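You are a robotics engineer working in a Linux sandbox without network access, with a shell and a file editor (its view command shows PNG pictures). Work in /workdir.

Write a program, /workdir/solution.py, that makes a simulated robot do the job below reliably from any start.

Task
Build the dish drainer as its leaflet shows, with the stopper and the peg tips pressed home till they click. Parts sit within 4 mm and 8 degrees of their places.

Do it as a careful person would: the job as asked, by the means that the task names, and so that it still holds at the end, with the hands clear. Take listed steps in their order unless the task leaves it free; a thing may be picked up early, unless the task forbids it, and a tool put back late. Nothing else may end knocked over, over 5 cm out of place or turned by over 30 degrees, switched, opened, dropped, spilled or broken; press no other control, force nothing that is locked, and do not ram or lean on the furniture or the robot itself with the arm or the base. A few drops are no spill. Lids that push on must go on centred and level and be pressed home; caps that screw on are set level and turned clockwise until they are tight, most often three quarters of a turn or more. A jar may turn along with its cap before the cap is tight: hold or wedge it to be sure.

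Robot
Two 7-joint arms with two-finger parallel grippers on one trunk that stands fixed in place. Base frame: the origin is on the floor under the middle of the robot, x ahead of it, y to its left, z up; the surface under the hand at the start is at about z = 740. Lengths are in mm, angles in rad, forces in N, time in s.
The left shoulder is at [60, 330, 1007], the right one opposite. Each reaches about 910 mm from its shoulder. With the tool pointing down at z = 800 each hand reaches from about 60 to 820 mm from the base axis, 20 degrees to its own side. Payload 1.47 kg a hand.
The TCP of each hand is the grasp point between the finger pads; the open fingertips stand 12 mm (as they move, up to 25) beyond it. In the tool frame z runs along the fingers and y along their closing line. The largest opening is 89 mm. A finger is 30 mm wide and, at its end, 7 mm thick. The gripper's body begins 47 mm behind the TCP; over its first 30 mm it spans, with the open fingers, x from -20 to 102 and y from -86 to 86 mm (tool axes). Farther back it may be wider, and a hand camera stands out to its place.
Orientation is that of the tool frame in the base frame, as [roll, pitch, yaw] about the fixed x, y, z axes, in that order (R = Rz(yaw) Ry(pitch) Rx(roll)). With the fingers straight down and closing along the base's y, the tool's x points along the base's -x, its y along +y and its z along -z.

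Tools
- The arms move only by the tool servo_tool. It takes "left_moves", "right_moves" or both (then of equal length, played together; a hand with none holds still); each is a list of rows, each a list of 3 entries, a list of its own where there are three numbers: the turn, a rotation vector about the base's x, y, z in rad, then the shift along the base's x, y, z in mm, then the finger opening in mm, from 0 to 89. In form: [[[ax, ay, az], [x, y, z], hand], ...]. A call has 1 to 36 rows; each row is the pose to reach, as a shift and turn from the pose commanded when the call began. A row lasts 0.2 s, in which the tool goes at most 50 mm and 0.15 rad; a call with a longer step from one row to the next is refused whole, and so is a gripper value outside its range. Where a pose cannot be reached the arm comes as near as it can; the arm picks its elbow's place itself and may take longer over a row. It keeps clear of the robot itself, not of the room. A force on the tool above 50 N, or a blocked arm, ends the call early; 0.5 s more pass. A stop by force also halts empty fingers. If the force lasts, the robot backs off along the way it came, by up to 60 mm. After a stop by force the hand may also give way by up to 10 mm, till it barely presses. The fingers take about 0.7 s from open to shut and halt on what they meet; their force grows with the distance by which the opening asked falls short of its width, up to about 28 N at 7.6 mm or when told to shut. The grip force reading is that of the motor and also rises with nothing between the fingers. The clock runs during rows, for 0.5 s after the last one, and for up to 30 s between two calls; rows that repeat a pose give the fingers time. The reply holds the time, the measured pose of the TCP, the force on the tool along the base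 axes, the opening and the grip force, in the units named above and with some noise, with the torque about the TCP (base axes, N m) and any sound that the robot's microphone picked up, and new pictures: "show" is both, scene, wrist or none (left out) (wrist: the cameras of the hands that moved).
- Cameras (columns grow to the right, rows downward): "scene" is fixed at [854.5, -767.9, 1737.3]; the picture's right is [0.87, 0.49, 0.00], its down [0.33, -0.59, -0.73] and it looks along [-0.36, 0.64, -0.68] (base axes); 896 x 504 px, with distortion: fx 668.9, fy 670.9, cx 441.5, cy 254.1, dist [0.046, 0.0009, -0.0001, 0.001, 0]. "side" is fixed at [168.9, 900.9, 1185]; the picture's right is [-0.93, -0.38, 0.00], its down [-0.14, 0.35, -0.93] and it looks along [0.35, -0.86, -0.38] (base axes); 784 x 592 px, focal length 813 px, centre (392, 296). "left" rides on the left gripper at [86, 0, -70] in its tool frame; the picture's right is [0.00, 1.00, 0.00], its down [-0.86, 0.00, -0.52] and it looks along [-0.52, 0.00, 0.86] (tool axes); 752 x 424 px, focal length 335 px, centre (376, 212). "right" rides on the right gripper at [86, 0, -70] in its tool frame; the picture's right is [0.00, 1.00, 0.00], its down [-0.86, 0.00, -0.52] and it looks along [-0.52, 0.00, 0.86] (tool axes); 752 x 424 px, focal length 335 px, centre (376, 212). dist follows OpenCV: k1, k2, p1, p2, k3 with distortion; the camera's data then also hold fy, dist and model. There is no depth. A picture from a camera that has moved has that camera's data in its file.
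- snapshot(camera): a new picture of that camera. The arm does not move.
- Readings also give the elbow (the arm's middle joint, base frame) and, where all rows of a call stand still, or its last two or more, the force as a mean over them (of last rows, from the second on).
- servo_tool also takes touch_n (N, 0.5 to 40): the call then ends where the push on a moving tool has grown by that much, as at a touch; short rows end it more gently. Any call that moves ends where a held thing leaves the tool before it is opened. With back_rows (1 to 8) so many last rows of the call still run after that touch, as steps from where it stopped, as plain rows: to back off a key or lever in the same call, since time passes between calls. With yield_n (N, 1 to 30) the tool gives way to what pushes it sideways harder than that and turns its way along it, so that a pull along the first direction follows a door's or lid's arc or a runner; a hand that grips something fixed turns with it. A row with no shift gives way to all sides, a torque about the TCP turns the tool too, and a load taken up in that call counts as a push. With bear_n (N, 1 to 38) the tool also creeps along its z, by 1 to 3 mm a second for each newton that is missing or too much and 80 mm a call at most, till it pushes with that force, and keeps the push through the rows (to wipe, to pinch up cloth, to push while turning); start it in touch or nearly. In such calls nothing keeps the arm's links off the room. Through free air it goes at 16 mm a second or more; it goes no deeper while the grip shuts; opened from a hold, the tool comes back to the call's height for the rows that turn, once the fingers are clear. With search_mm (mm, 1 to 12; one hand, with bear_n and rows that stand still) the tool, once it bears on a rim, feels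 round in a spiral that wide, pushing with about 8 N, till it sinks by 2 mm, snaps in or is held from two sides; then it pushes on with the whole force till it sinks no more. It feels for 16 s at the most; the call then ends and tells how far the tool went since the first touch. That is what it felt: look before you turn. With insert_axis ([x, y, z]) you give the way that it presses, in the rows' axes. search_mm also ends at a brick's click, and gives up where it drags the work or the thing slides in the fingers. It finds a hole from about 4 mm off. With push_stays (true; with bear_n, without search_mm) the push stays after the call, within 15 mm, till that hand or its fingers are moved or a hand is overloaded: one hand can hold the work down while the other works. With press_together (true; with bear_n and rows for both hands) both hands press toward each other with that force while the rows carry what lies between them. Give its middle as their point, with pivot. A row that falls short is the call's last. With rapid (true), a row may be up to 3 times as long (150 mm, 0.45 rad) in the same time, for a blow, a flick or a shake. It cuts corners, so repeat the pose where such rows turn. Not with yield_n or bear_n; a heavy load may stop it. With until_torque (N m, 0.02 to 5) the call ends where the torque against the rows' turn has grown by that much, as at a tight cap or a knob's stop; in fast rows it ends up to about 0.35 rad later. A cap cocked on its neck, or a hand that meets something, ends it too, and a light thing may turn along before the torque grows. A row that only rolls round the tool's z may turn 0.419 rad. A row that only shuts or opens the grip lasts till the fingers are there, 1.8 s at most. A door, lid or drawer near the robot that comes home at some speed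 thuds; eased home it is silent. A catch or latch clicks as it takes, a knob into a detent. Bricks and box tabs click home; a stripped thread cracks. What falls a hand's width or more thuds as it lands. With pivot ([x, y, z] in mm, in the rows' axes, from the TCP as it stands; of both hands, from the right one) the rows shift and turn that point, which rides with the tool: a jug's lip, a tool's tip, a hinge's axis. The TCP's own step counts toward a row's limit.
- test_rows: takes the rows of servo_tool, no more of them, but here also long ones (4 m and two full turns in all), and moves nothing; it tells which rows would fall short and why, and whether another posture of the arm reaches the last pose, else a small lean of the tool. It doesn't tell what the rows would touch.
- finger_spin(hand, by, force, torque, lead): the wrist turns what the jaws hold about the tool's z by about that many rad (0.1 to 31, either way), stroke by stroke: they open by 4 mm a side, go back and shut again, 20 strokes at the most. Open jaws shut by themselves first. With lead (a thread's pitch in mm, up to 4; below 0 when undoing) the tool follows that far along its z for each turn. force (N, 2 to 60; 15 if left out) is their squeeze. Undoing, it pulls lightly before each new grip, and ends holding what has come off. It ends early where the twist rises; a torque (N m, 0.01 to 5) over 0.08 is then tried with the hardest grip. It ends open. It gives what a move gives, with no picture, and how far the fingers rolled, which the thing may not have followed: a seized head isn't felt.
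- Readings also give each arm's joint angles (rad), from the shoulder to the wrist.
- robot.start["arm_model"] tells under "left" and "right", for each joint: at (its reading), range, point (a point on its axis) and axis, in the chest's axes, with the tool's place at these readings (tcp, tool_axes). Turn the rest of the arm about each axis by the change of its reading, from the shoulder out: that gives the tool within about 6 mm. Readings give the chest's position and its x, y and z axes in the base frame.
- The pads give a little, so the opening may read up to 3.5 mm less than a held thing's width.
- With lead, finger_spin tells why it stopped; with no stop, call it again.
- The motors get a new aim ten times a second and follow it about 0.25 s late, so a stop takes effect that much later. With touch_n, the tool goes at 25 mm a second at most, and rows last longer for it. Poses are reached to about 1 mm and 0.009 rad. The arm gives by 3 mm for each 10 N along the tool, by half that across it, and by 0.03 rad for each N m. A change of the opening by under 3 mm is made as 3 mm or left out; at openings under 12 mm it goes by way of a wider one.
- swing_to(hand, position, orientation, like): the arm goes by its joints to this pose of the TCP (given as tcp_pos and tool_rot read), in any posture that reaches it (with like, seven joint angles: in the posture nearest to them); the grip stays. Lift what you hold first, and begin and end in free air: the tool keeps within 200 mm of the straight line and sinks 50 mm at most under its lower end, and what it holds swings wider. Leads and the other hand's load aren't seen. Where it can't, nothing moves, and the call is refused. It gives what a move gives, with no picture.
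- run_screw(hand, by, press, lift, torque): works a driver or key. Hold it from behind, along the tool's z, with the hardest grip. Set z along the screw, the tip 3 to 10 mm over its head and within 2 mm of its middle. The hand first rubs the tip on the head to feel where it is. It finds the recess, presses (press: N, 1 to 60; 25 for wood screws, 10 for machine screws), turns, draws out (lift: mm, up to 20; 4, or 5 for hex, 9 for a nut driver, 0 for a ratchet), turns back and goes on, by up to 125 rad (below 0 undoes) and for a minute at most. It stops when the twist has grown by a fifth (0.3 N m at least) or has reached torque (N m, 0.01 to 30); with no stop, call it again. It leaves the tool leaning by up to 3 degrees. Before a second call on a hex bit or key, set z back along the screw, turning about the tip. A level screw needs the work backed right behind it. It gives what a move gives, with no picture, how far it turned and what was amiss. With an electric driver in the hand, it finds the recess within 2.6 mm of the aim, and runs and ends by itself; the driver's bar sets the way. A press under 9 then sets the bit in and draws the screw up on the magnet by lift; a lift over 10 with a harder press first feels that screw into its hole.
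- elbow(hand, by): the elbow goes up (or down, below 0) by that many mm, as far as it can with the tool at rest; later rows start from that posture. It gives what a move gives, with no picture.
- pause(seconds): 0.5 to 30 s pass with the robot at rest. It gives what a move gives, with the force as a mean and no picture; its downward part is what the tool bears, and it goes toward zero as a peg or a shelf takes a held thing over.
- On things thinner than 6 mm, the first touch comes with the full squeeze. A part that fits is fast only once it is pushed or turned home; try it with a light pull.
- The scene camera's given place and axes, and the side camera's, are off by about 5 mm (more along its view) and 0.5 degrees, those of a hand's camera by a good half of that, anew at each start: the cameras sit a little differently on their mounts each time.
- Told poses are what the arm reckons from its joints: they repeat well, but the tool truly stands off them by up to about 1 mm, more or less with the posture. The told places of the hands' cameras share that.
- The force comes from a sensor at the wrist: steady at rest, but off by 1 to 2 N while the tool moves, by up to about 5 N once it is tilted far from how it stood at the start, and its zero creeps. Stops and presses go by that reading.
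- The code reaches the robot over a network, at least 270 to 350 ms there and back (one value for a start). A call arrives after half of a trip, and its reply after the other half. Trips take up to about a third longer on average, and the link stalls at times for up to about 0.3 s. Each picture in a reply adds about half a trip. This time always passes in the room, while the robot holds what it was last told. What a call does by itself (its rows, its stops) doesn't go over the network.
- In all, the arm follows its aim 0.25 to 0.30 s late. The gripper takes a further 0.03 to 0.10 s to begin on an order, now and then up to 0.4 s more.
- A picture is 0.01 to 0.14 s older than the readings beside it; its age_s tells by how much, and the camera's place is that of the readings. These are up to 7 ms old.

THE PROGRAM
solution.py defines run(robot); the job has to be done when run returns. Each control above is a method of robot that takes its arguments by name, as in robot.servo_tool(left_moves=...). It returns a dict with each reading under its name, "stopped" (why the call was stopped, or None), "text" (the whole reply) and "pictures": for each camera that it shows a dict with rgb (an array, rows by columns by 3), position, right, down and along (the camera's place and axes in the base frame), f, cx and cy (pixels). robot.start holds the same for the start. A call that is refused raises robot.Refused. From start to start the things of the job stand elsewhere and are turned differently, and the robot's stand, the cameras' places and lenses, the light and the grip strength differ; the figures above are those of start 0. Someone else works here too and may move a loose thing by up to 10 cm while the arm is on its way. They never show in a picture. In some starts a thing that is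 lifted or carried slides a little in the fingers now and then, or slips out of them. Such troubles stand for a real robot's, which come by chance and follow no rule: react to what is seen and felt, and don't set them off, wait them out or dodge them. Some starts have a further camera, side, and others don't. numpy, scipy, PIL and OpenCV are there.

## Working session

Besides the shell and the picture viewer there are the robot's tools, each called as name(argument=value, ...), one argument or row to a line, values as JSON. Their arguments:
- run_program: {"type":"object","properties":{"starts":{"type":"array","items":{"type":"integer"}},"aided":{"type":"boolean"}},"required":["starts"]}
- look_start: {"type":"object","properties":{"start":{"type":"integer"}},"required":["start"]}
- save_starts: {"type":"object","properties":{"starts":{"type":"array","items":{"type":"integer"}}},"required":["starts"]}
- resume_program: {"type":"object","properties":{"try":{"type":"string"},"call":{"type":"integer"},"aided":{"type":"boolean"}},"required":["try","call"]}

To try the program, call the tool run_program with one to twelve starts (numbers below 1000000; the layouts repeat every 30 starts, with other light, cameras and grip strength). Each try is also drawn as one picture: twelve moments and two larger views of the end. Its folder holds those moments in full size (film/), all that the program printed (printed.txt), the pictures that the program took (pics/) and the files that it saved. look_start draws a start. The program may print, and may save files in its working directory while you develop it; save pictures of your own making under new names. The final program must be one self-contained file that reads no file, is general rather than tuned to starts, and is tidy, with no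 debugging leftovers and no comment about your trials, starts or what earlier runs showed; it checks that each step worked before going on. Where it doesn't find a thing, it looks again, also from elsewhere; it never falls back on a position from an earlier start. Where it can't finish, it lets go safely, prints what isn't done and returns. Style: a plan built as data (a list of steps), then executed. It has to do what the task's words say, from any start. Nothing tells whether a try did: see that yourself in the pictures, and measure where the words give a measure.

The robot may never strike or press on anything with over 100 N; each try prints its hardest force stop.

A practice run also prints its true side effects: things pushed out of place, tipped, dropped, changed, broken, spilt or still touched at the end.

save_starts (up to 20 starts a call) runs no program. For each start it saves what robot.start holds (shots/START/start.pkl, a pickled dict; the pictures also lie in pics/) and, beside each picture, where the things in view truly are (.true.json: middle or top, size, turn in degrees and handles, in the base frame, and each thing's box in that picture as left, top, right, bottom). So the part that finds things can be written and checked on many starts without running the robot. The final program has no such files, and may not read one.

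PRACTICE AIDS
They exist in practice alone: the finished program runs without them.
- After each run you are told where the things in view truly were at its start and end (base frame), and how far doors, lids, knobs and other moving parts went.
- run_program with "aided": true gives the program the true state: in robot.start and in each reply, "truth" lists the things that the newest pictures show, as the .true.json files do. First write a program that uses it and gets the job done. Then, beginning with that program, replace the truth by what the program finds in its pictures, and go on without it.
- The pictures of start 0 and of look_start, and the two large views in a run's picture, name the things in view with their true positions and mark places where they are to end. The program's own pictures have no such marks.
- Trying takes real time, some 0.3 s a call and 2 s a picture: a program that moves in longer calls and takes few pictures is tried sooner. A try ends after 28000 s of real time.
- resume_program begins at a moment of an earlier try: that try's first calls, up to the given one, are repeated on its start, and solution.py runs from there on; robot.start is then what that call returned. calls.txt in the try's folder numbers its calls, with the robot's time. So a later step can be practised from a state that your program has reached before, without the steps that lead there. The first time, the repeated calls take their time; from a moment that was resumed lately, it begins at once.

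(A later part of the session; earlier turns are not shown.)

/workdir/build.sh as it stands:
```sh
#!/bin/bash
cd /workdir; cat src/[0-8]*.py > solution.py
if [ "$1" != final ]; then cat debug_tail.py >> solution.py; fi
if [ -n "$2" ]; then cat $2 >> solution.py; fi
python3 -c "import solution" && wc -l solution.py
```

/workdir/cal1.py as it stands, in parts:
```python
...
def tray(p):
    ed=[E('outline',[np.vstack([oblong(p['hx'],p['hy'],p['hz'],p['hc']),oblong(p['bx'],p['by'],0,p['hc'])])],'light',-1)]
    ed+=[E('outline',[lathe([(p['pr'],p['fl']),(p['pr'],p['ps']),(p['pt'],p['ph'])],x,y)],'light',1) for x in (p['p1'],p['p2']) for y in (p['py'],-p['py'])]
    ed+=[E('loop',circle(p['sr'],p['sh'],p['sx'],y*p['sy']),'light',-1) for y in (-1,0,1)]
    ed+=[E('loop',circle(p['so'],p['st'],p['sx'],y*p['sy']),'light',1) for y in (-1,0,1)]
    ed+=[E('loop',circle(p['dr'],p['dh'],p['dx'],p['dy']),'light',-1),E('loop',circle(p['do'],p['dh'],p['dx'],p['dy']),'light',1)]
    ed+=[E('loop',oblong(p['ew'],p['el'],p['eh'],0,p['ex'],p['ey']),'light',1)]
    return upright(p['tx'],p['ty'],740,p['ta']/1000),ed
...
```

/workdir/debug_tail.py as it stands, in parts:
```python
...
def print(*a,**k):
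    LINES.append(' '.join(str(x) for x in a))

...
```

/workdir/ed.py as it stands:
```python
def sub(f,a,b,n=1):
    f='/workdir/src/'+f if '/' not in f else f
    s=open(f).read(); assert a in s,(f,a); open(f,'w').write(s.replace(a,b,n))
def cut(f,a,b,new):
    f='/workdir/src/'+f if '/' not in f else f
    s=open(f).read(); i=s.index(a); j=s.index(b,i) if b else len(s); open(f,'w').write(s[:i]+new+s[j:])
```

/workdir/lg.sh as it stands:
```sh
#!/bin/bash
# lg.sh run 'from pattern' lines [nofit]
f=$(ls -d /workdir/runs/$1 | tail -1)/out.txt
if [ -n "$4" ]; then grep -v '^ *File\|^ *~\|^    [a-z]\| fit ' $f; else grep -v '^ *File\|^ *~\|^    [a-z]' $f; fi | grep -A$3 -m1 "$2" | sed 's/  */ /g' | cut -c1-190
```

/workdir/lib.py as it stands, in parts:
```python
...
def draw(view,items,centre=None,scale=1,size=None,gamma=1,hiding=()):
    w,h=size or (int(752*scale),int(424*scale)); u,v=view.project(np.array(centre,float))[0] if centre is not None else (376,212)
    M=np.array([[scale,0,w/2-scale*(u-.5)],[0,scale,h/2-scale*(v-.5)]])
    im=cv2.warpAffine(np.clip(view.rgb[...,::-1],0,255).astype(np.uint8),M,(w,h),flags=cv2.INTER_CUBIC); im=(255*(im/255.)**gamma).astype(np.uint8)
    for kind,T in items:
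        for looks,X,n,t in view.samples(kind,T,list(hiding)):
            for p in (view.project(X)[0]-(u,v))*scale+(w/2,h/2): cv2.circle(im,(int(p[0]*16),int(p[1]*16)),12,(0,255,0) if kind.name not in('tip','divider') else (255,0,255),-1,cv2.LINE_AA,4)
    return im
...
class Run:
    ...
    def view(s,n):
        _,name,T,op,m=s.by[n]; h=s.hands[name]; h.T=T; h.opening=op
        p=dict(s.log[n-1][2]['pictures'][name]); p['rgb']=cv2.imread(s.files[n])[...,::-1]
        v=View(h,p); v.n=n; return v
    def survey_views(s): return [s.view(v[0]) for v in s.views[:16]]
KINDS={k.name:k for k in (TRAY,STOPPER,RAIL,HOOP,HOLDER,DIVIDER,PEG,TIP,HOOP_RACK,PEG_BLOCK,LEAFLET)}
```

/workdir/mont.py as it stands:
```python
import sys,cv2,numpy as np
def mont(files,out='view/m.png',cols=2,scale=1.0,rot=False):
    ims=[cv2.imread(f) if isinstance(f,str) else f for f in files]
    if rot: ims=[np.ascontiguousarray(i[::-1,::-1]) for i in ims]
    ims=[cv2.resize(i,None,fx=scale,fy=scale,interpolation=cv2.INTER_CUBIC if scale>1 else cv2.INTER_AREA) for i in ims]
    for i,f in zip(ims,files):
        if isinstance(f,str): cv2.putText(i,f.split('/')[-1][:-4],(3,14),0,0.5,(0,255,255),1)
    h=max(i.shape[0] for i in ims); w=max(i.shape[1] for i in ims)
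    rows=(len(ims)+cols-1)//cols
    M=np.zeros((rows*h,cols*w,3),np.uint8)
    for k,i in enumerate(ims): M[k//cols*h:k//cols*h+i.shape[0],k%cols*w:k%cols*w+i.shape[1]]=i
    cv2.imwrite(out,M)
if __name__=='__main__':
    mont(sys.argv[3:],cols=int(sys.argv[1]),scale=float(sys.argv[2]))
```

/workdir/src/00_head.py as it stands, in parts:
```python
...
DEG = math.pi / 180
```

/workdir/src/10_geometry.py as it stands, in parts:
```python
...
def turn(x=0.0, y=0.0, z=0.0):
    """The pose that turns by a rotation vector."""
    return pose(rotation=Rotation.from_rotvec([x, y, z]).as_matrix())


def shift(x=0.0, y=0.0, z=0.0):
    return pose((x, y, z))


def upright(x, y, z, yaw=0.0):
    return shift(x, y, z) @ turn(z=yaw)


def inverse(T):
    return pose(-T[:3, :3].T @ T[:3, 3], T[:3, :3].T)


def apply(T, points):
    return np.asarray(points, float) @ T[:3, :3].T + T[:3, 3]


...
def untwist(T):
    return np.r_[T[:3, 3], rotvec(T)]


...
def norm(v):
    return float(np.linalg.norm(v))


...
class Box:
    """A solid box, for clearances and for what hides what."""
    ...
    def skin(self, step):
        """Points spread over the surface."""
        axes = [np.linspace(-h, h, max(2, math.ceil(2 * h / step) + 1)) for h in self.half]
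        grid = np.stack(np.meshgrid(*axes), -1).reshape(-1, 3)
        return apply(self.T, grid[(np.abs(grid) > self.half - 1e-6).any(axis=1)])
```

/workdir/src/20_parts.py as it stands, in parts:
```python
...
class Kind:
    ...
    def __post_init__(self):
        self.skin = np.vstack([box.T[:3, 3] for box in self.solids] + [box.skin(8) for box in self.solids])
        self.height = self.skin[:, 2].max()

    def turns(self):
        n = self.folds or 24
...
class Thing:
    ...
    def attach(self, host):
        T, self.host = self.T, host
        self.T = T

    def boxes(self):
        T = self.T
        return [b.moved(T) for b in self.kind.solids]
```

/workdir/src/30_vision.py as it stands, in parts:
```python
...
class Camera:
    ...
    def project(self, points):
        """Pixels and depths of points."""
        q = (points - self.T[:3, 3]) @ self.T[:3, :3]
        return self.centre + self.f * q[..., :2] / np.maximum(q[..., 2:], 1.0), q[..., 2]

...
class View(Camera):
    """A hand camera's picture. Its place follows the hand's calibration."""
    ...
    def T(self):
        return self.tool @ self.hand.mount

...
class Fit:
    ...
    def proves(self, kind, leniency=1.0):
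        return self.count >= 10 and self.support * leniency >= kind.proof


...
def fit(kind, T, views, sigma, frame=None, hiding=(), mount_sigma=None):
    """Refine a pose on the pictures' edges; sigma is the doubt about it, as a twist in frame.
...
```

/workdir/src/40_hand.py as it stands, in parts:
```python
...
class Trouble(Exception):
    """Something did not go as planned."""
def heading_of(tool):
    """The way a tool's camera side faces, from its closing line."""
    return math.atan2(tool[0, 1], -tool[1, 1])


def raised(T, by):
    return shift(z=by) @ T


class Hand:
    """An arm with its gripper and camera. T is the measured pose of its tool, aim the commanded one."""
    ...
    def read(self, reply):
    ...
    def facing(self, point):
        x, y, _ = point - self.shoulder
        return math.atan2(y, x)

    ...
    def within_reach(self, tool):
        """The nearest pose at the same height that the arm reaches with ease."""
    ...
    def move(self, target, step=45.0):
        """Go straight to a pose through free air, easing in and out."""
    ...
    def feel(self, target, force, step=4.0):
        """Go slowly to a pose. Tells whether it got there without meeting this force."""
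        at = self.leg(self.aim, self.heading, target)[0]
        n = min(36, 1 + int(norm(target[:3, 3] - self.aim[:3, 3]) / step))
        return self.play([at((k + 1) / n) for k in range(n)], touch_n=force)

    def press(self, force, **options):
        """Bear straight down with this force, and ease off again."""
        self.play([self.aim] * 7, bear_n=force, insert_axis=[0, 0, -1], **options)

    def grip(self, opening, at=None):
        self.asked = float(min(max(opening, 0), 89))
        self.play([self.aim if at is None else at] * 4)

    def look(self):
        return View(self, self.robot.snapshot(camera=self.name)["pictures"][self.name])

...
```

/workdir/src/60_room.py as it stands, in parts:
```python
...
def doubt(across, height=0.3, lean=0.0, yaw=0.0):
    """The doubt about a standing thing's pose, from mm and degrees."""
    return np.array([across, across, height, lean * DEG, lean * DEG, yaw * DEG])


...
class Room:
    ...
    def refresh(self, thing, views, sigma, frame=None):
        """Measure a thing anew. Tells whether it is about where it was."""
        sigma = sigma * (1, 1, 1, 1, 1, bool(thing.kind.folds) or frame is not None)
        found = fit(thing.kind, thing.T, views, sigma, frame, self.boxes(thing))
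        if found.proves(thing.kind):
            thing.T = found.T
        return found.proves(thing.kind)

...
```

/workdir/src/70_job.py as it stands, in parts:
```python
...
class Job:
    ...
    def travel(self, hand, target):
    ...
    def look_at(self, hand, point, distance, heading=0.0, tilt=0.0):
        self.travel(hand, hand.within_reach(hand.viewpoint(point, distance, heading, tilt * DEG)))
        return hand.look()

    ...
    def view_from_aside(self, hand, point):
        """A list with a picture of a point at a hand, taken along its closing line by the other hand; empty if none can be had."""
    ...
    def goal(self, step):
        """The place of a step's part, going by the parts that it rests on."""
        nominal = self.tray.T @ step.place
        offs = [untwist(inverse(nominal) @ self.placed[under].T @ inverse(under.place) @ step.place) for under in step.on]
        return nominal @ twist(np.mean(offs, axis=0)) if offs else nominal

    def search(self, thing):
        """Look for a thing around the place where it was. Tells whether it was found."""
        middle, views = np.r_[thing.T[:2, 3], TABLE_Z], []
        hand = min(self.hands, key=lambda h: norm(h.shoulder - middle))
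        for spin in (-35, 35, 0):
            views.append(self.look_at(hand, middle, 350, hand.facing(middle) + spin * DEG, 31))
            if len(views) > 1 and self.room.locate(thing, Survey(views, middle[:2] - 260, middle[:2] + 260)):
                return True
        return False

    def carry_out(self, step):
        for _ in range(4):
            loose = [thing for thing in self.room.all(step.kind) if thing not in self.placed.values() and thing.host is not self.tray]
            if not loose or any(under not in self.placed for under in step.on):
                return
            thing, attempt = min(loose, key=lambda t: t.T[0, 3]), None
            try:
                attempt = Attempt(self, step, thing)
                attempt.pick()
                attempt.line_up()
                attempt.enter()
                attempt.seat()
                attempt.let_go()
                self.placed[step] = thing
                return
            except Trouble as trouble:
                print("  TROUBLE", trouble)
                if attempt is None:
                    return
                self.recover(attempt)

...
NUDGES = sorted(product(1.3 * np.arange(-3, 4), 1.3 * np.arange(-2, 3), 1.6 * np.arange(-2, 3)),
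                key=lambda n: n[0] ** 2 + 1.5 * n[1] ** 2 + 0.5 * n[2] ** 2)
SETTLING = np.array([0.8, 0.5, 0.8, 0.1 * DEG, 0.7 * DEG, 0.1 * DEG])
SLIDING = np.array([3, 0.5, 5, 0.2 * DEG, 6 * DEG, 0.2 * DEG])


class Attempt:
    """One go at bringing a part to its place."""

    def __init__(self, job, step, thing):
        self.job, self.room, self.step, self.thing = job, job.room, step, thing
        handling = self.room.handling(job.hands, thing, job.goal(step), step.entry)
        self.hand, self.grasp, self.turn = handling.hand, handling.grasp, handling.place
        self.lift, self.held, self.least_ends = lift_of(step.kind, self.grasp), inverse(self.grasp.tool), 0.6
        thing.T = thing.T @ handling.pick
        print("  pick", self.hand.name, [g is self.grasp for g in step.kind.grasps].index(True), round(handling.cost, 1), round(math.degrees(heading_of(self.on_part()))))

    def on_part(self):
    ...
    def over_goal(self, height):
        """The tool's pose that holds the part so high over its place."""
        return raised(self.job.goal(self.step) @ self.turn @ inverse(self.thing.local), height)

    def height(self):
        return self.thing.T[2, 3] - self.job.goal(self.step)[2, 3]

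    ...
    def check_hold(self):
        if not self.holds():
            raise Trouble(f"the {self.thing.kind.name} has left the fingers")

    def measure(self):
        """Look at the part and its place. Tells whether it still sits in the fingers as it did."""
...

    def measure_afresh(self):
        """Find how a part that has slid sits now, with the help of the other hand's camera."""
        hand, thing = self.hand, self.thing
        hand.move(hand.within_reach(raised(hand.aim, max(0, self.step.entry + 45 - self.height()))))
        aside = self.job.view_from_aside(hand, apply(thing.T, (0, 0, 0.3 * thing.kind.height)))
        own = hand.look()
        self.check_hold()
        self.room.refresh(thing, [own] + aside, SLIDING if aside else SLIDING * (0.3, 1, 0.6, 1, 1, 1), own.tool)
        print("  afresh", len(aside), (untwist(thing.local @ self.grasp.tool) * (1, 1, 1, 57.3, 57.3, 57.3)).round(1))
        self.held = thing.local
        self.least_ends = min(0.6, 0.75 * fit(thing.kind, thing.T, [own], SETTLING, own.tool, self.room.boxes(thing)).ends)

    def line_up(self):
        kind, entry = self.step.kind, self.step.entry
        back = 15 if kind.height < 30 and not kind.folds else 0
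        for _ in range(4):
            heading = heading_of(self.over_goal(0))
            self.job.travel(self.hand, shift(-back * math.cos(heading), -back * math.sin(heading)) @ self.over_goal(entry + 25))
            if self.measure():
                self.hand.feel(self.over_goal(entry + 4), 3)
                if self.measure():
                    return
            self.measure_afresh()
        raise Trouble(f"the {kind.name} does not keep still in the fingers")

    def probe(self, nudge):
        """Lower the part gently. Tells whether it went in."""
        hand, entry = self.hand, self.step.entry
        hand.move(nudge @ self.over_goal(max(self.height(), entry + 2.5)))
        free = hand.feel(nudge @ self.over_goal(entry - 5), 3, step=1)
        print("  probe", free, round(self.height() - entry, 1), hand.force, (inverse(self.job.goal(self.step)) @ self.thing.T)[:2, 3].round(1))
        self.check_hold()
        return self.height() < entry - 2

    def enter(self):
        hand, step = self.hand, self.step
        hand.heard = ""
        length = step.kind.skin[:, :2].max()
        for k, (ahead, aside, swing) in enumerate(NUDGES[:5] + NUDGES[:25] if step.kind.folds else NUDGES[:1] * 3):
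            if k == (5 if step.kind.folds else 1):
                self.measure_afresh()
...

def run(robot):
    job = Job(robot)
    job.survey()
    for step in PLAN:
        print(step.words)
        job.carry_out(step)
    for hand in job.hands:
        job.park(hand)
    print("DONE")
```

run_program(
  starts=[9,12],
)

```text
start 9: the program ran to its end; ended at 1221 s after 646 calls; force stops 0; side effects: none; picture: runs/016_start9/film.png
truly, at the start (base frame, mm): bamboo rail middle [333.0, 166.0, 750.0], turned 90.0 degrees; bamboo rail middle [265.0, 9.0, 750.0], turned -85.0 degrees; plate hoop middle [437.0, 303.0, 794.0], turned 4.0 degrees; plate hoop middle [473.0, 305.0, 794.0], turned 4.0 degrees; plate hoop middle [509.0, 308.0, 794.0], turned 4.0 degrees; plate hoop middle [545.0, 310.0, 794.0], turned 4.0 degrees; plate hoop middle [581.0, 312.0, 794.0], turned 4.0 degrees; plate hoop middle [617.0, 314.0, 794.0], turned 4.0 degrees; glass peg middle [476.0, -322.0, 801.0], turned 92.0 degrees; glass peg middle [431.0, -324.0, 801.0], turned 92.0 degrees; glass peg middle [386.0, -326.0, 801.0], turned 92.0 degrees; cream cutlery holder middle [590.0, -232.0, 790.0], turned 93.0 degrees; divider middle [520.0, -321.0, 800.0], turned -88.0 degrees; divider middle [565.0, -319.0, 800.0], turned -88.0 degrees; peg tip middle [345.0, -209.0, 750.0], turned -21.0 degrees; peg tip middle [346.0, -110.0, 750.0], turned 165.0 degrees
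truly, at the end (base frame, mm): bamboo rail middle [452.0, 83.0, 755.0], turned 90.0 degrees; bamboo rail middle [552.0, 82.0, 755.0], turned -90.0 degrees; plate hoop middle [502.0, 158.0, 795.0], turned 90.0 degrees; plate hoop middle [488.0, 141.0, 793.0], turned 91.0 degrees; plate hoop middle [502.0, 97.0, 795.0], turned 90.0 degrees; plate hoop middle [502.0, 68.0, 795.0], turned 90.0 degrees; plate hoop middle [502.0, 39.0, 795.0], turned 89.0 degrees; plate hoop middle [502.0, 10.0, 795.0], turned 90.0 degrees; glass peg middle [430.0, -60.0, 802.0], turned 120.0 degrees; glass peg middle [502.0, -60.0, 802.0], turned 150.0 degrees; glass peg middle [574.0, -60.0, 802.0], turned 132.0 degrees; cream cutlery holder middle [544.0, -126.0, 795.0], turned 90.0 degrees; divider middle [562.0, -127.0, 805.0], turned 90.0 degrees; divider middle [526.0, -126.0, 805.0], turned 89.0 degrees; peg tip middle [574.0, -60.0, 858.0], turned -56.0 degrees; peg tip middle [502.0, -60.0, 858.0], turned 105.0 degrees
 cpu 66.2 calls 646 undone [] 0 troubles

start 12: the program ran to its end; ended at 1030 s after 555 calls; force stops 0; side effects: dry peg1 is still touched; picture: runs/016_start12/film.png
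truly, at the start (base frame, mm): bamboo rail middle [440.0, 261.0, 750.0], turned 89.0 degrees; bamboo rail middle [431.0, -29.0, 750.0], turned -90.0 degrees; plate hoop middle [546.0, 378.0, 794.0], turned -3.0 degrees; plate hoop middle [582.0, 376.0, 794.0], turned -3.0 degrees; plate hoop middle [618.0, 374.0, 794.0], turned -3.0 degrees; plate hoop middle [654.0, 372.0, 794.0], turned -3.0 degrees; plate hoop middle [690.0, 371.0, 794.0], turned -3.0 degrees; plate hoop middle [726.0, 369.0, 794.0], turned -3.0 degrees; glass peg middle [551.0, -279.0, 801.0], turned 101.0 degrees; glass peg middle [507.0, -287.0, 801.0], turned 101.0 degrees; glass peg middle [463.0, -296.0, 801.0], turned 101.0 degrees; cream cutlery holder middle [648.0, -165.0, 790.0], turned -94.0 degrees; divider middle [594.0, -270.0, 800.0], turned -79.0 degrees; divider middle [639.0, -262.0, 800.0], turned -79.0 degrees; peg tip middle [380.0, -5.0, 750.0], turned -144.0 degrees; peg tip middle [393.0, -313.0, 750.0], turned -97.0 degrees
truly, at the end (base frame, mm): bamboo rail middle [553.0, 133.0, 755.0], turned 90.0 degrees; bamboo rail middle [653.0, 132.0, 755.0], turned -90.0 degrees; plate hoop middle [602.0, 205.0, 795.0], turned -90.0 degrees; plate hoop middle [602.0, 176.0, 795.0], turned -90.0 degrees; plate hoop middle [602.0, 147.0, 795.0], turned -90.0 degrees; plate hoop middle [603.0, 119.0, 795.0], turned -90.0 degrees; plate hoop middle [602.0, 89.0, 795.0], turned -90.0 degrees; plate hoop middle [602.0, 61.0, 795.0], turned -91.0 degrees; glass peg middle [551.0, -278.0, 801.0], turned 101.0 degrees; glass peg middle [602.0, -9.0, 867.0], turned 151.0 degrees; glass peg middle [675.0, -9.0, 802.0], turned 166.0 degrees; cream cutlery holder middle [644.0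, -75.0, 795.0], turned -89.0 degrees; divider middle [662.0, -75.0, 805.0], turned -89.0 degrees; divider middle [626.0, -76.0, 805.0], turned 91.0 degrees; peg tip middle [380.0, -5.0, 750.0], turned -144.0 degrees; peg tip middle [393.0, -313.0, 750.0], turned -97.0 degrees
RuntimeError('still held') cpu 63.7 calls 555 undone ['peg 2 in ', 'peg 3 in ', 'tip 1 on ', 'tip 2 on '] 1 troubles
```

```bash
cd /workdir; ./lg.sh 016_start9 'hoop 2 in' 34 | grep -v "fit rail\|hoop rack" | cut -c1-140; echo; ./lg.sh 016_start12 'peg 2 in' 40 | grep -v "peg block"| cut -c1-140; grep -h "INJECT\|afresh [0-9]\|^[a-z]" runs/016_start9/out.txt runs/016_start12/out.txt | grep -B1 "INJ\|afresh" | grep -v "^--" | sed 's/  */ /g' | tr '\n' ';'
```

```text
hoop 2 in the rails
 pick left 0 2.2 -86
 INJECT
 #198 fit hoop [470.8 305.3 743.8 -86.1 2. ] d=[-0. -0.5 0. ] [ 2. -0. 0.2] sup 0.80 e 0.84 n 148 confirm<pick
 #201 fit hoop [471.7 305.2 743.9 -86.6 2.5] d=[-0. 0.9 0. ] [ 0.5 -0. -0.6] sup 0.75 e 0.73 n 210 confirm<pick
 gripped 5.9 [-0.9 -0.8 0.6]
 #208 fit tray [502.3 14.8 739.7 -89.9 0.1] d=[-0.2 -0.6 -0.3] [0. 0. 0.2] sup 0.75 e 0.71 n 388 follow_tray<measure<line_up
 #208 fit hoop [501.8 125.9 789.8 -0.3 0.3] d=[-1.5 -0.1 0.7] [ 0. 0.7 -0. ] sup 0.71 e 0.93 n 112 measure<line_up<carry_out
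 #210 fit tray [501.9 14.1 739.7 -89.9 0.1] d=[ 0.7 -0.5 0.1] [0. 0. 0.] sup 0.79 e 0.77 n 344 follow_tray<measure<line_up
 #210 fit hoop [505.6 125.6 767.1 0.2 1.5] d=[ 1.5 -0.2 -0.6] [-0. -0.6 -0. ] sup 0.66 e 0.92 n 118 measure<line_up<carry_out
 probe False 3.6 [ 0.5 -0.5 0.4] [ 0.6 -0.7]
 probe False 3.7 [ 0.1 -0.2 0. ] [0.4 1.5]
 probe False 3.5 [ 0.3 -0.3 0.4] [ 0.2 -1. ]
 probe True -5.4 [-0.2 -0.8 -0.3] [-2.3 -0.5]
 touch at 4.1 [-0.4 -0.4 0.2] [-3.3 0.1]
 pressed to 3.3 [-3.8 0.3 10.3] 
 #224 fit hoop [500.2 124.2 749.2 0. 0.2] d=[-0.5 0.3 1.4] [0. 0.3 0. ] sup 0.57 e 0.43 n 97 seat<carry_out
 seen at 4.7
 #228 fit hoop [499.9 124.8 749.6 -0.2 2.5] d=[-0. 0.6 0.2] [-2.5 -0. -0.3] sup 0.14 e 0.02 n 155 let_go<carry_out
 rests [-1.7 -1. 5.1] [0.1 0.2 0.1]
hoop 3 in the rails
 pick left 0 3.1 -86
 #232 fit hoop [506.5 307.2 743.4 -86.4 2. ] d=[-0. -0.5 0. ] [ 2. -0. 0.1] sup 0.83 e 0.91 n 152 confirm<pick
 #235 fit hoop [507.5 307.6 743.4 -86.9 2.4] d=[-0. 1. 0.] [ 0.5 -0.1 -0.6] sup 0.71 e 0.66 n 226 confirm<pick
 gripped 5.9 [-1.2 -1.2 -0.1]
 #242 fit tray [502.1 14.4 739.6 -89.9 0.1] d=[-0.2 0.2 -0.1] [0. 0. 0.1] sup 0.79 e 0.78 n 433 follow_tray<measure<line_up

peg 2 in its socket
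 pick right 0 0.3 11
 INJECT
 #484 fit peg [ 506.3 -286.8 744.8 10.8 0.2] d=[ 0. 0.1 -0. ] [-0.1 0.1 -0. ] sup 0.81 e 0.79 n 60 confirm<pick
 #487 fit peg [ 506.6 -287. 744.6 10.8 0.2] d=[ 0. -0.1 -0.1] [0.1 0.1 0. ] sup 0.92 e 0.96 n 91 confirm<pick
 gripped 11.8 [-0.2 -0.3 1. ]
 #494 fit tray [602. 64.4 740.2 -90. 0. ] d=[-0.1 -0. 0. ] [ 0. -0. -0.1] sup 0.80 e 0.76 n 201 follow_tray<measure<line_up
 #494 fit peg [600.5 -12.4 792.9 59.9 0.8] d=[-2. 0.3 0.2] [ 0. 0.8 -0. ] sup 0.60 e 0.25 n 86 measure<line_up<carry_out
 #500 fit tray [602.3 64.8 740. -89.9 0. ] d=[-0.4 0.3 -0.2] [-0. -0. 0.] sup 0.71 e 0.67 n 186 view_from_aside<measure_afresh<line_up
 #504 fit peg [598.8 -16.1 815.6 59.9 2.1] d=[-5.1 -0. 1.9] [0.1 1.4 0. ] sup 0.79 e 0.58 n 119 measure_afresh<line_up
 afresh 1 [-3.4 -0.1 -2.1 0.1 -2.2 -0. ]
 #504 fit peg [598.8 -16. 815.7 59.9 2.1] d=[0.1 0. 0.1] [ 0. -0. 0.] sup 0.84 e 0.65 n 86 measure_afresh<line_up<carry_out
 #508 fit tray [602. 64.4 740.3 -89.9 0. ] d=[-0.1 -0.1 0.1] [-0. -0. 0.1] sup 0.81 e 0.75 n 204 follow_tray<measure<line_up
 #508 fit peg [602.2 -10.6 792.5 60. 0.2] d=[-0.1 0. -0.2] [-0. 0.2 -0. ] sup 0.74 e 0.55 n 84 measure<line_up<carry_out
 #510 fit tray [602. 64.3 740.3 -90. 0. ] d=[0.2 0.1 0.1] [ 0. -0. -0.1] sup 0.72 e 0.70 n 197 follow_tray<measure<line_up
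 #510 fit peg [602.2 -10.6 772.3 59.9 0.2] d=[ 0.1 -0. -0.1] [-0. 0. 0.] sup 0.68 e 0.38 n 86 measure<line_up<carry_out
 #516 fit tray [602.6 64.8 740.1 -89.9 0. ] d=[-0.5 0.5 -0.2] [-0. -0. 0.] sup 0.70 e 0.67 n 184 view_from_aside<measure_afresh<line_up
 #520 fit peg [602. -10.7 813.3 60. 1.2] d=[-0.1 -0. 0.3] [-0.1 1. -0. ] sup 0.75 e 0.53 n 117 measure_afresh<line_up
 afresh 1 [-1.8 -0.2 -2.2 -0. -3.2 -0. ]
 #520 fit peg [602.1 -10.7 813.4 60. 1.2] d=[ 0.1 -0. 0.1] [-0. 0. 0.] sup 0.75 e 0.58 n 83 measure_afresh<line_up<carry_out
 #524 fit tray [602.2 64.4 740.4 -89.9 0. ] d=[-0.2 0.2 0.1] [-0. -0. 0.] sup 0.82 e 0.78 n 205 follow_tray<measure<line_up
 #524 fit peg [601.9 -10.1 792.3 60. 0.3] d=[-0.1 -0. -0.4] [-0. 0.3 0. ] sup 0.77 e 0.48 n 82 measure<line_up<carry_out
 #526 fit tray [601.5 64.7 740.3 -89.9 0. ] d=[-0.2 -0.7 -0.1] [-0. 0. 0.] sup 0.69 e 0.68 n 201 follow_tray<measure<line_up
 #526 fit peg [601.6 -9.2 772.2 60. 0.5] d=[ 0.2 -0. -0. ] [-0. 0. 0.] sup 0.75 e 0.41 n 83 measure<line_up<carry_out
 #532 fit tray [602.1 64.5 740.1 -89.8 0. ] d=[ 0.1 0.5 -0.2] [-0. -0. 0.] sup 0.69 e 0.65 n 188 view_from_aside<measure_afresh<line_up
 #536 fit peg [601.7 -10.2 812.6 60. 0.2] d=[-0.9 0. -1.4] [ 0. 0.4 -0. ] sup 0.73 e 0.43 n 120 measure_afresh<line_up
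 afresh 1 [-1.9 -0.2 -0.8 -0. -3.6 -0. ]
 #536 fit peg [601.8 -10.1 812.8 60. 0.2] d=[ 0.2 -0. 0.3] [-0. -0.1 -0. ] sup 0.73 e 0.51 n 83 measure_afresh<line_up<carry_out
 #540 fit tray [601.8 64.6 740.4 -89.9 0. ] d=[0.1 0.3 0.1] [ 0. -0. -0.] sup 0.80 e 0.76 n 204 follow_tray<measure<line_up
 #540 fit peg [601.4 -9.2 793.7 60. 0.3] d=[ 0.3 -0. 0.7] [-0. -0.3 -0. ] sup 0.77 e 0.44 n 83 measure<line_up<carry_out
 #542 fit tray [601.7 64.3 740.4 -89.9 0. ] d=[ 0.2 -0.1 -0. ] [-0. -0. -0.] sup 0.70 e 0.69 n 198 follow_tray<measure<line_up
 #542 fit peg [601.8 -10. 771.4 60. 0.2] d=[ 0.3 -0. 0.3] [-0. -0.2 0. ] sup 0.77 e 0.37 n 83 measure<line_up<carry_out
 #548 fit tray [602.5 64.8 740.1 -89.9 0. ] d=[-0.5 0.8 -0.2] [-0. -0. 0.] sup 0.71 e 0.67 n 186 view_from_aside<measure_afresh<line_up
 #552 fit peg [601.5 -10.1 814.2 60.5 0.5] d=[ 0.2 -0. 0.8] [-0. 0.3 -0. ] sup 0.75 e 0.47 n 117 measure_afresh<line_up
 afresh 1 [-1.1 -0.3 -1.8 -0.1 -3.7 -0. ]
 #552 fit peg [601.6 -10.1 814.4 60.5 0.6] d=[ 0.1 -0. 0.1] [-0. 0. 0.] sup 0.76 e 0.50 n 83 measure_afresh<line_up<carry_out
 TROUBLE the peg does not keep still in the fingers
Traceback (most recent call last):
<run_path>.Trouble: the peg does not keep still in the fingers
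rail 2 on its pins; INJECT; afresh 1 [-1.2 -0.1 3.2 -0. -5.2 -0.2];hoop 2 in the rails; INJECT;hoop 4 in the rails; INJECT; afresh 1 [ 0.1 0.1 2.4 -0.1 3.8 -0.1];cutlery holder in its seat; INJECT; afresh 1 [-1.6 -0.1 3.1 0. -5.2 -0.1];divider 2 in the holder; INJECT; afresh 1 [-1.4 -0.2 16.8 0.1 -4.9 0. ];peg 2 in its socket; INJECT; afresh 1 [-2. -0.1 0.3 -0.1 -4. 0. ];tip 2 on its peg; INJECT; afresh 1 [-2.4 -1.8 1.4 0. -2.4 0. ]; afresh 1 [-2.8 -0.1 3. -0. -5.1 -0. ];stopper in the drain; afresh 1 [ 0.1 -0.3 -0.6 0. 0.7 -0. ];rail 2 on its pins; INJECT; afresh 1 [-1.5 0.1 3. 0. -5.3 0. ];hoop 2 in the rails; INJECT; afresh 1 [-2. -0. 2.1 0.2 -4.7 -0. ];hoop 4 in the rails; INJECT; afresh 1 [ 0.3 -0.2 10.5 0.2 4.1 0.2];cutlery holder in its seat; INJECT; afresh 1 [-1.1 -0.3 3. -0.3 -5. -0.1];divider 2 in the holder; INJECT; afresh 0 [-0.4 -0.3 2.1 -0.1 -5.4 -0. ];peg 2 in its socket; INJECT; afresh 1 [-3.4 -0.1 -2.1 0.1 -2.2 -0. ]; afresh 1 [-1.8 -0.2 -2.2 -0. -3.2 -0. ]; afresh 1 [-1.9 -0.2 -0.8 -0. -3.6 -0. ]; afresh 1 [-1.1 -0.3 -1.8 -0.1 -3.7 -0. ];
```

```bash
cd /workdir; cat > t8.py <<'EOF'
from lib import *
# t8 run:n ... : draw the multi-view fits logged at call n
ims=[]
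for a in sys.argv[1:]:
    d,n=a.split(':'); R=Run(d)
    f=[f for f in R.fits if f[0]==int(n) and f[1] not in('tray',)]; f=max(f,key=lambda f:len(f[9]))
    for vn,hn,tool,op,m in f[9]:
        v=R.view(vn); v.tool=tool
        k=KINDS[f[1]]; c=apply(f[3],(0,0,k.height*.4)); z=v.project(c)[1]
        ims.append(draw(v,[(k,f[3])],c,min(4,z/335*330/max(k.height*1.4,60)),(310,340),hiding=[Box(a,b) for a,b in f[8]]))
        cv2.putText(ims[-1],a,(3,14),0,0.5,(0,255,255),1)
mont(ims,cols=4)
EOF
grep -h -B1 "afresh [0-9]" runs/016_start9/out.txt runs/016_start12/out.txt | grep fit | sed 's/  */ /g' | cut -c1-110 | head -14
```

```text
 #153 fit rail [452.8 77.9 803.5 90.1 5.1] d=[-0.5 -0.1 -0.5] [-0. 0.6 0.1] sup 0.85 e 0.82 n 426 measure_afre
 #275 fit hoop [508.3 66.8 806. 0.1 3.9] d=[ 5.6 -0.2 -4.4] [-0.1 -3.5 0.1] sup 0.80 e 0.86 n 214 measure_afre
 #362 fit holder [ 533.8 -125.8 798. 0.2 5.4] d=[-10.4 0.2 -2. ] [0. 4.3 0.1] sup 0.61 e 0.85 n 590 measure_af
 #428 fit divider [ 525.8 -137. 874.1 90.3 4.8] d=[-10.4 -0.3 -16.5] [-0. 4.7 -0. ] sup 0.85 e 0.59 n 132 meas
 #498 fit peg [497.5 -67. 812.5 59.8 4. ] d=[-7.5 -0.1 -0.8] [-0.1 3.7 -0. ] sup 0.71 e 0.37 n 121 measure_afr
 #586 fit tip [484.9 -57.2 904.4 0. 2. ] d=[-2. 0.1 -1.7] [ 0. 1.9 -0. ] sup 0.62 e 0.54 n 34 measure_afresh<l
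 #602 fit tip [501.3 -61.2 904.9 0. 2.9] d=[-1.3 -0.2 -1.1] [-0. 2.5 0. ] sup 0.84 e 0.92 n 42 measure_afresh<
 #96 fit stopper [525.6 -75.7 796.3 -0.1 0.7] d=[0.5 0.1 0.5] [ 0. -0.7 -0. ] sup 0.69 e 0.71 n 33 measure_afr
 #165 fit rail [551.5 136.7 803.5 -90.1 5.3] d=[-0.3 0. -0.2] [ 0. 0.3 -0. ] sup 0.86 e 0.87 n 404 measure_afr
 #230 fit hoop [593. 176.3 812.1 0. 4.6] d=[-12.3 0.5 2.8] [0.2 5.9 0. ] sup 0.78 e 0.91 n 196 measure_afresh<
 #290 fit hoop [608.5 118.9 797.4 0. 3.7] d=[ 5.3 0.3 -12.4] [ 0.1 -3.4 -0.1] sup 0.64 e 0.57 n 230 measure_af
 #379 fit holder [635.2 -75.5 797.3 0.6 5.3] d=[-10.2 -0. -1.9] [-0.3 4.3 0.1] sup 0.63 e 0.86 n 587 measure_a
 #441 fit divider [624.8 -86.8 888.5 90.1 5.9] d=[-10.4 -0.1 -1.8] [-0.1 5.2 0. ] sup 0.96 e 0.93 n 92 measure
 #504 fit peg [598.8 -16.1 815.6 59.9 2.1] d=[-5.1 -0. 1.9] [0.1 1.4 0. ] sup 0.79 e 0.58 n 119 measure_afresh
```

```bash
cd /workdir; python3 t8.py 016_start9:428 016_start12:290 016_start12:504 016_start9:586 016_start9:275 016_start9:498
```

```text
(no output)
```

View /workdir/view/m.png

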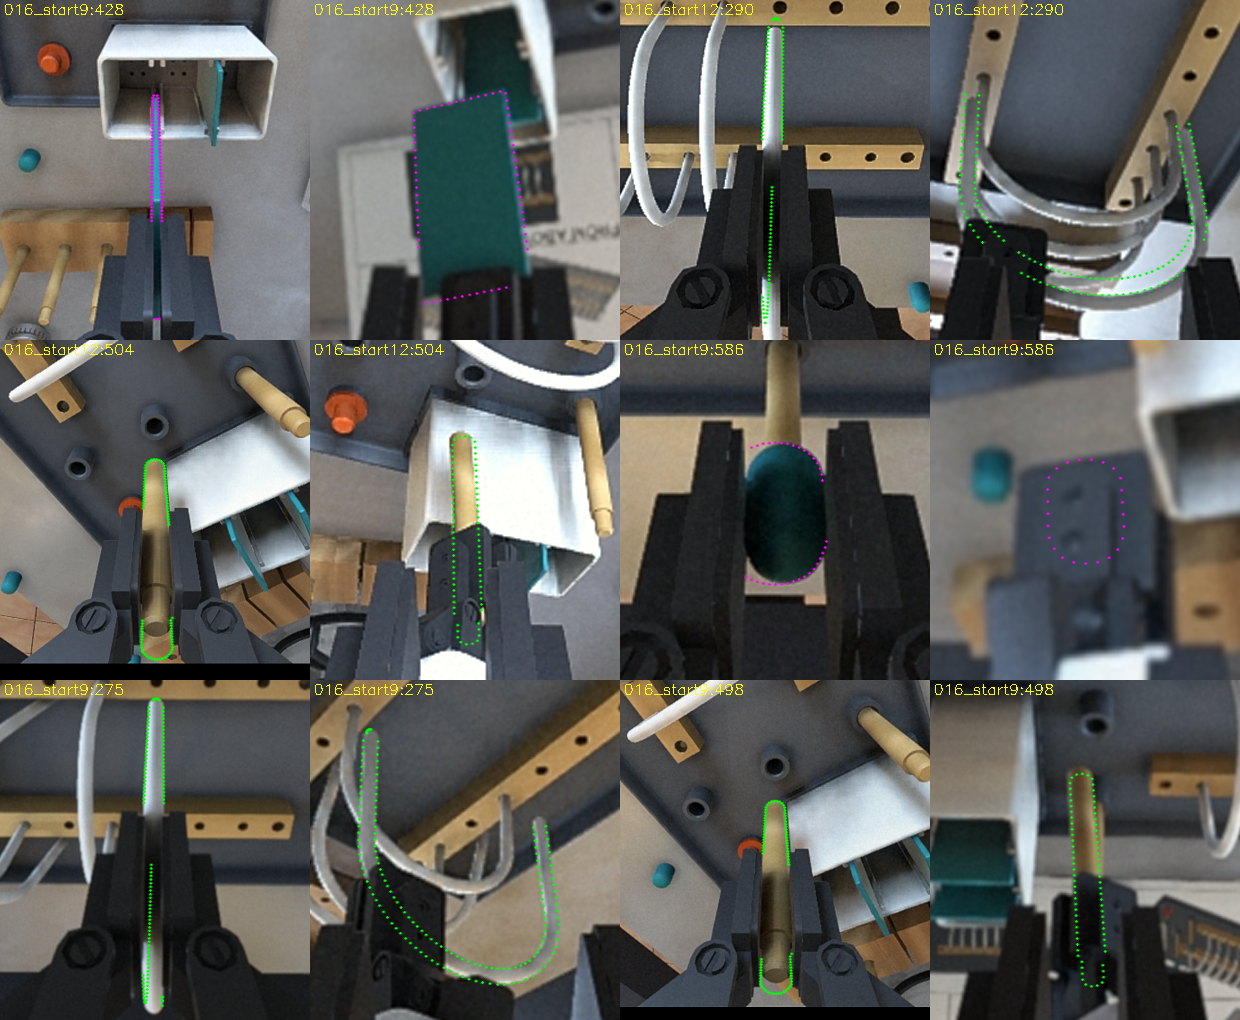

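```bash
cd /workdir; cat > /tmp/e.py <<'EOF'
from ed import *
sub('/workdir/lib.py',"        v=View(h,p); v.n=n; return v","""        o='left' if name=='right' else 'right'; r=next(l[2] for l in s.log[n-1::-1] if o+'_tcp_pos' in l[2])
        g=Hand.__new__(Hand); g.name=o; g.side=1; g.heard=''; g.read(r); h.other=g
        v=View(h,p); v.n=n; return v""")
EOF
python3 /tmp/e.py; cat > t9.py <<'EOF'
from lib import *
for d in sys.argv[1:]:
    R=Run(d); last=None
    for f in R.fits:
        if f[1]!='tray' and f[10].startswith('measure_afresh') and f[6][2]>2:
            k=KINDS[f[1]]; views=[]
            for vn,hn,tool,op,m in f[9]:
                v=R.view(vn); v.tool=tool; views.append(v)
            own=views[0]; hid=[Box(a,b) for a,b in f[8]]
            g=k.grasps[0]; start=own.tool@inverse(g.tool)
            frame=upright(*own.tool[:3,3],heading_of(own.tool)); t=time.time()
            S=np.array([1.5,.5,3,.2*DEG,2.5*DEG,.2*DEG])
            res=[]
            for down in (0,6,12,18):
                for a in range(-15,16,5):
                    r=fit(k,frame@shift(z=-down)@turn(y=a*DEG)@inverse(frame)@start,views,S,frame,hid)
                    e=untwist(inverse(own.tool)@r.T@g.tool)*(1,1,1,57.3,57.3,57.3)
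                    res.append((r.support+r.ends/2-0.01*np.hypot(e[2]/3,e[4]/2.5),r.support,r.ends,e[[0,2,4]].round(1),r.count))
            res.sort(key=lambda r:-r[0]); b=res[0]; o=next(r for r in res if np.abs(r[3]-b[3]).max()>2.5)
            print(d[-2:],f[0],f[1],len(views),'%.2f s%.2f e%.2f'%b[:3],b[3],b[4],'| 2nd %.2f'%o[0],o[3],o[4],round(time.time()-t,1))
EOF
python3 t9.py 016_start9 & python3 t9.py 016_start12 > /tmp/o; wait; cat /tmp/o
```

```text
t9 153 rail 2 1.24 s0.85 e0.82 [-1.2  3.2 -5.2] 426 | 2nd 0.50 [-1.6  6.7  0.6] 449 7.6
t9 275 hoop 2 1.22 s0.81 e0.87 [0.2 2.4 3.7] 214 | 2nd 0.83 [ 5.5  8.  -3.4] 201 5.2
t9 362 holder 2 1.02 s0.61 e0.86 [-1.6  3.2 -5.2] 586 | 2nd 0.68 [ 2.   3.9 -7.5] 583 9.4
t9 428 divider 2 1.13 s0.84 e0.68 [-0.4 16.7 -5.8] 132 | 2nd 1.04 [-4.4 18.4 -2.6] 134 2.5
t9 498 peg 2 1.26 s0.82 e0.92 [-2.2  3.5 -4.9] 121 | 2nd 1.06 [ 1.2  5.3 -7.4] 119 3.8
t9 586 tip 2 0.96 s0.63 e0.75 [ -0.9   3.2 -11.1] 29 | 2nd 0.94 [-2.4  3.6 -8. ] 31 2.0
t9 602 tip 2 1.29 s0.86 e0.92 [-1.6  2.5 -7. ] 41 | 2nd 1.28 [-4.2  2.8 -0.7] 40 2.1
12 96 stopper 2 1.03 s0.68 e0.70 [ 0.1 -0.4  0.2] 33 | 2nd 1.00 [ 1.3 -0.4 -3.1] 32 2.1
12 165 rail 2 1.27 s0.86 e0.87 [-1.5  3.  -5.3] 407 | 2nd 0.49 [-2.9 12.7  2.4] 443 6.1
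12 230 hoop 2 1.22 s0.78 e0.91 [-1.8  2.2 -4.8] 193 | 2nd 1.08 [-1.1  5.1 -5.9] 200 4.8
12 290 hoop 2 1.16 s0.76 e0.84 [0.  3.3 3.9] 223 | 2nd 0.91 [ 0.3 10.6  4.1] 229 4.7
12 379 holder 2 1.04 s0.63 e0.86 [-1.1  3.  -5. ] 587 | 2nd 0.69 [-0.9  6.5 -1.5] 586 9.5
12 441 divider 1 1.42 s0.96 e0.97 [-0.2  2.  -5.4] 91 | 2nd 1.34 [-2.9  3.3 -4. ] 90 1.8
12 504 peg 2 1.33 s0.88 e0.95 [-1.2  2.8 -5. ] 115 | 2nd 1.12 [ 0.5  5.6 -6.9] 111 3.7
12 520 peg 2 1.24 s0.84 e0.84 [-0.6  2.3 -5.2] 115 | 2nd 1.06 [ 1.4  4.9 -7.3] 113 1.9
12 536 peg 2 1.32 s0.87 e0.93 [-1.2  2.8 -5. ] 116 | 2nd 1.08 [ 0.4  5.6 -6.9] 113 1.9
12 552 peg 2 1.27 s0.86 e0.87 [-0.4  2.3 -5.3] 117 | 2nd 1.08 [ 1.3  5.  -7.1] 114 1.9
```

```bash
cd /workdir; cat > /tmp/e.py <<'EOF'
from ed import *
cut('70_job.py','    def measure_afresh(self):','def run(robot):','''    def measure_afresh(self):
        """Find how a part that has slid sits now, with the help of the other hand's camera."""
        hand, thing, kind = self.hand, self.thing, self.thing.kind
        hand.feel(hand.within_reach(raised(hand.aim, max(0, self.step.entry + 45 - self.height()))), 15)
        aside = [] if kind.small else self.job.view_from_aside(hand, apply(thing.T, (0, 0, 0.3 * kind.height)))
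        own = hand.look()
        self.check_hold()
        frame, hiding = upright(*own.tool[:3, 3], heading_of(own.tool)), self.room.boxes(thing)
        gripped = inverse(frame) @ own.tool @ inverse(self.grasp.tool)
        fits = [fit(kind, frame @ shift(z=-down) @ turn(y=swing * DEG) @ gripped, [own] + aside,
                    SETTLING * (2, 1, 4, 2, 1 if kind.small else 3.5, 2), frame, hiding)
                for down in range(0, 25, 6) for swing in ([0] if kind.small else range(-20, 21, 5))]
        best = max(fits, key=lambda f: f.support + f.ends / 2 - norm(untwist(inverse(frame) @ f.T @ inverse(gripped)) / SETTLING) / 400)
        if not best.proves(kind):
            raise Trouble(f"it is not clear how the {kind.name} sits in the fingers")
        thing.T = best.T
        print("  afresh", len(aside), (untwist(thing.local @ self.grasp.tool) * (1, 1, 1, 57.3, 57.3, 57.3)).round(1), round(best.support, 2), round(best.ends, 2))
        self.held = thing.local
        self.least_ends = min(0.6, 0.6 * fit(kind, thing.T, [own], SETTLING, own.tool, hiding).ends)

    def line_up(self):
        """Bring the part close over its place. Tells whether it sits in the fingers as believed."""
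        entry, heading = self.step.entry, heading_of(self.over_goal(0))
        back = 15 if self.step.kind.small else 0
        self.job.travel(self.hand, shift(-back * math.cos(heading), -back * math.sin(heading)) @ self.over_goal(entry + 25))
        return self.measure() and self.hand.feel(self.over_goal(entry + 3), 3) | (self.height() < entry + 5) and self.measure()

    def enter(self, nudges):
        """Lower the part gently, at one nudge after the other. Tells whether it went in."""
        hand, step = self.hand, self.step
        length = step.kind.skin[:, :2].max()
        for ahead, aside, swing in nudges if step.kind.folds else nudges[:1]:
            near = upright(*self.job.goal(step)[:3, 3], heading_of(hand.T)) @ shift(x=length)
            nudge = near @ upright(ahead, aside, 0, swing / (2 * length)) @ inverse(near)
            hand.move(nudge @ self.over_goal(max(self.height(), step.entry + 2.5)))
            free = hand.feel(nudge @ self.over_goal(step.entry - 5), 3, step=1)
            print("  probe", free, round(self.height() - step.entry, 1), hand.force, (inverse(self.job.goal(self.step)) @ self.thing.T)[:2, 3].round(1))
            if not step.kind.folds and len(nudges) > 1 and self.height() > step.entry - 2:
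                hand.press(step.press, search_mm=5)
                print("  searched", round(self.height() - step.entry, 1), hand.force, (inverse(self.job.goal(self.step)) @ self.thing.T)[:2, 3].round(1))
            self.check_hold()
            if self.height() < step.entry - 2:
                return True
            if self.height() > step.entry + 3:
                return False
            hand.move(raised(hand.aim, 3))
        return False

    def seat(self):
        """Push the part home. Tells whether it got there."""
        hand, step = self.hand, self.step
        if "snap" not in hand.heard:
            hand.feel(raised(hand.aim, -self.height() - 6), 8, step=3)
            print("  touch at", round(self.height(), 1), hand.force, (inverse(self.job.goal(step)) @ self.thing.T)[:2, 3].round(1))
        for force in (step.press, 1.25 * step.press):
            if "snap" in hand.heard if step.clicks else abs(self.height()) < 2.5:
                return True
            hand.press(force)
            print("  pressed to", round(self.height(), 1), hand.force, hand.heard)
        seen = self.room.refresh(self.thing, [hand.look()], SETTLING * (1, 1, 4, 1, 3, 1), hand.T)
        print("  seen at", round(self.height(), 1))
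        return step.clicks and "snap" in hand.heard or seen and abs(self.height()) < 2.5

    def put(self):
        self.hand.heard = ""
        for go in range(4):
            if go:
                self.measure_afresh()
            if self.line_up() and self.enter(NUDGES if go else NUDGES[:1]) and self.seat():
                return
        raise Trouble(f"the {self.step.kind.name} does not go home")

    def let_go(self):
        hand, thing = self.hand, self.thing
        hand.grip(self.grasp.opening)
        thing.attach(self.job.tray)
        thing.T = thing.T @ inverse(self.turn)
        hand.move(raised(hand.aim, self.lift))
        seen = self.room.refresh(thing, [hand.look()], doubt(0.7, 1.5, 1, 1))
        off = untwist(inverse(self.job.tray.T @ self.step.place) @ thing.T)
        print("  rests" if seen else "  UNSEEN", off[:3].round(1), np.degrees(off[3:]).round(1))


''')
sub('70_job.py','''                attempt.line_up()
                attempt.enter()
                attempt.seat()
''','''                attempt.put()
''')
sub('70_job.py','''+ 0.5 * n[2] ** 2)
''','''+ 0.5 * n[2] ** 2)[:15]
''')
cut('70_job.py','SLIDING = ','\n\n\nclass Attempt','')
sub('70_job.py','0.1 * DEG])\n\n\n\nclass','0.1 * DEG])\n\n\nclass')
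sub('20_parts.py','''        self.height = self.skin[:, 2].max()
''','''        self.height = self.skin[:, 2].max()
        self.small = np.ptp(self.skin, axis=0).max() < 30
''')
sub('70_job.py','''        for spin in (-35, 35, 0):
            views.append(self.look_at(hand, middle, 350, hand.facing(middle) + spin * DEG, 31))
            if len(views) > 1 and''','''        for spin, tilt in ((0, 31), (60, 8), (-60, 8), (20, 52)):
            views.append(self.look_at(hand, middle, 350, hand.facing(middle) + hand.side * spin * DEG, tilt))
            if len(views) > 2 and''')
EOF
python3 /tmp/e.py; ./build.sh; cat > sm.sh <<'EOF'
#!/bin/bash
# events of each try, in short
for d in /workdir/runs/$1; do echo "== ${d##*/}: $(awk '/^[a-z]/{s=$1 $2} /TROUBLE|afresh [0-9]|LOST|UNSEEN|searched|STOP|thud|INJECT|Error|NOTE/{ $1=$1; sub(/stopped in row.*hand\): /,""); sub(/; the commanded.*/,""); printf "%s%s | ", (s!=p? "[" s "] ":""), substr($0,1,90); p=s}' $d/out.txt | sed 's/  */ /g')"; done
EOF
chmod +x sm.sh
```

```text
1447 solution.py
```

run_program(
  starts=[14,15,16,17,18,19,20,21,22,23],
)

```text
start 14: the simulator could not run this start; take another

start 15: the simulator could not run this start; take another

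start 16: the simulator could not run this start; take another

start 17: the simulator could not run this start; take another

start 18: the simulator could not run this start; take another

start 19: the simulator could not run this start; take another

start 20: the simulator could not run this start; take another

start 21: the simulator could not run this start; take another

start 22: the program ran to its end; ended at 1122 s after 541 calls; force stops 0; side effects: none; picture: runs/017_start22/film.png
truly, at the start (base frame, mm): bamboo rail middle [389.0, 219.0, 750.0], turned -94.0 degrees; bamboo rail middle [453.0, 14.0, 750.0], turned -94.0 degrees; plate hoop middle [463.0, 381.0, 794.0], turned -2.0 degrees; plate hoop middle [499.0, 380.0, 794.0], turned -2.0 degrees; plate hoop middle [535.0, 379.0, 794.0], turned -2.0 degrees; plate hoop middle [571.0, 377.0, 794.0], turned -2.0 degrees; plate hoop middle [607.0, 376.0, 794.0], turned -2.0 degrees; plate hoop middle [643.0, 375.0, 794.0], turned -2.0 degrees; glass peg middle [602.0, -225.0, 801.0], turned 90.0 degrees; glass peg middle [557.0, -225.0, 801.0], turned 90.0 degrees; glass peg middle [512.0, -225.0, 801.0], turned 90.0 degrees; cream cutlery holder middle [587.0, -141.0, 790.0], turned -93.0 degrees; divider middle [646.0, -225.0, 800.0], turned -90.0 degrees; divider middle [691.0, -225.0, 800.0], turned -90.0 degrees; peg tip middle [398.0, -117.0, 750.0], turned -130.0 degrees; peg tip middle [586.0, -286.0, 750.0], turned -84.0 degrees
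truly, at the end (base frame, mm): bamboo rail middle [652.0, 183.0, 755.0], turned -90.0 degrees; bamboo rail middle [552.0, 183.0, 755.0], turned -90.0 degrees; plate hoop middle [602.0, 255.0, 795.0], turned -89.0 degrees; plate hoop middle [602.0, 226.0, 795.0], turned -90.0 degrees; plate hoop middle [603.0, 197.0, 795.0], turned -90.0 degrees; plate hoop middle [602.0, 170.0, 795.0], turned -90.0 degrees; plate hoop middle [603.0, 138.0, 795.0], turned -90.0 degrees; plate hoop middle [603.0, 110.0, 795.0], turned -90.0 degrees; glass peg middle [530.0, 40.0, 802.0], turned 117.0 degrees; glass peg middle [603.0, 41.0, 802.0], turned 139.0 degrees; glass peg middle [674.0, 41.0, 802.0], turned 151.0 degrees; cream cutlery holder middle [645.0, -26.0, 795.0], turned -90.0 degrees; divider middle [664.0, -25.0, 805.0], turned -90.0 degrees; divider middle [627.0, -25.0, 805.0], turned -90.0 degrees; peg tip middle [603.0, 41.0, 858.0], turned -154.0 degrees; peg tip middle [530.0, 40.0, 858.0], turned -178.0 degrees
 cpu 112.8 calls 541 undone [] 1 troubles

start 23: the simulator could not run this start; take another
```

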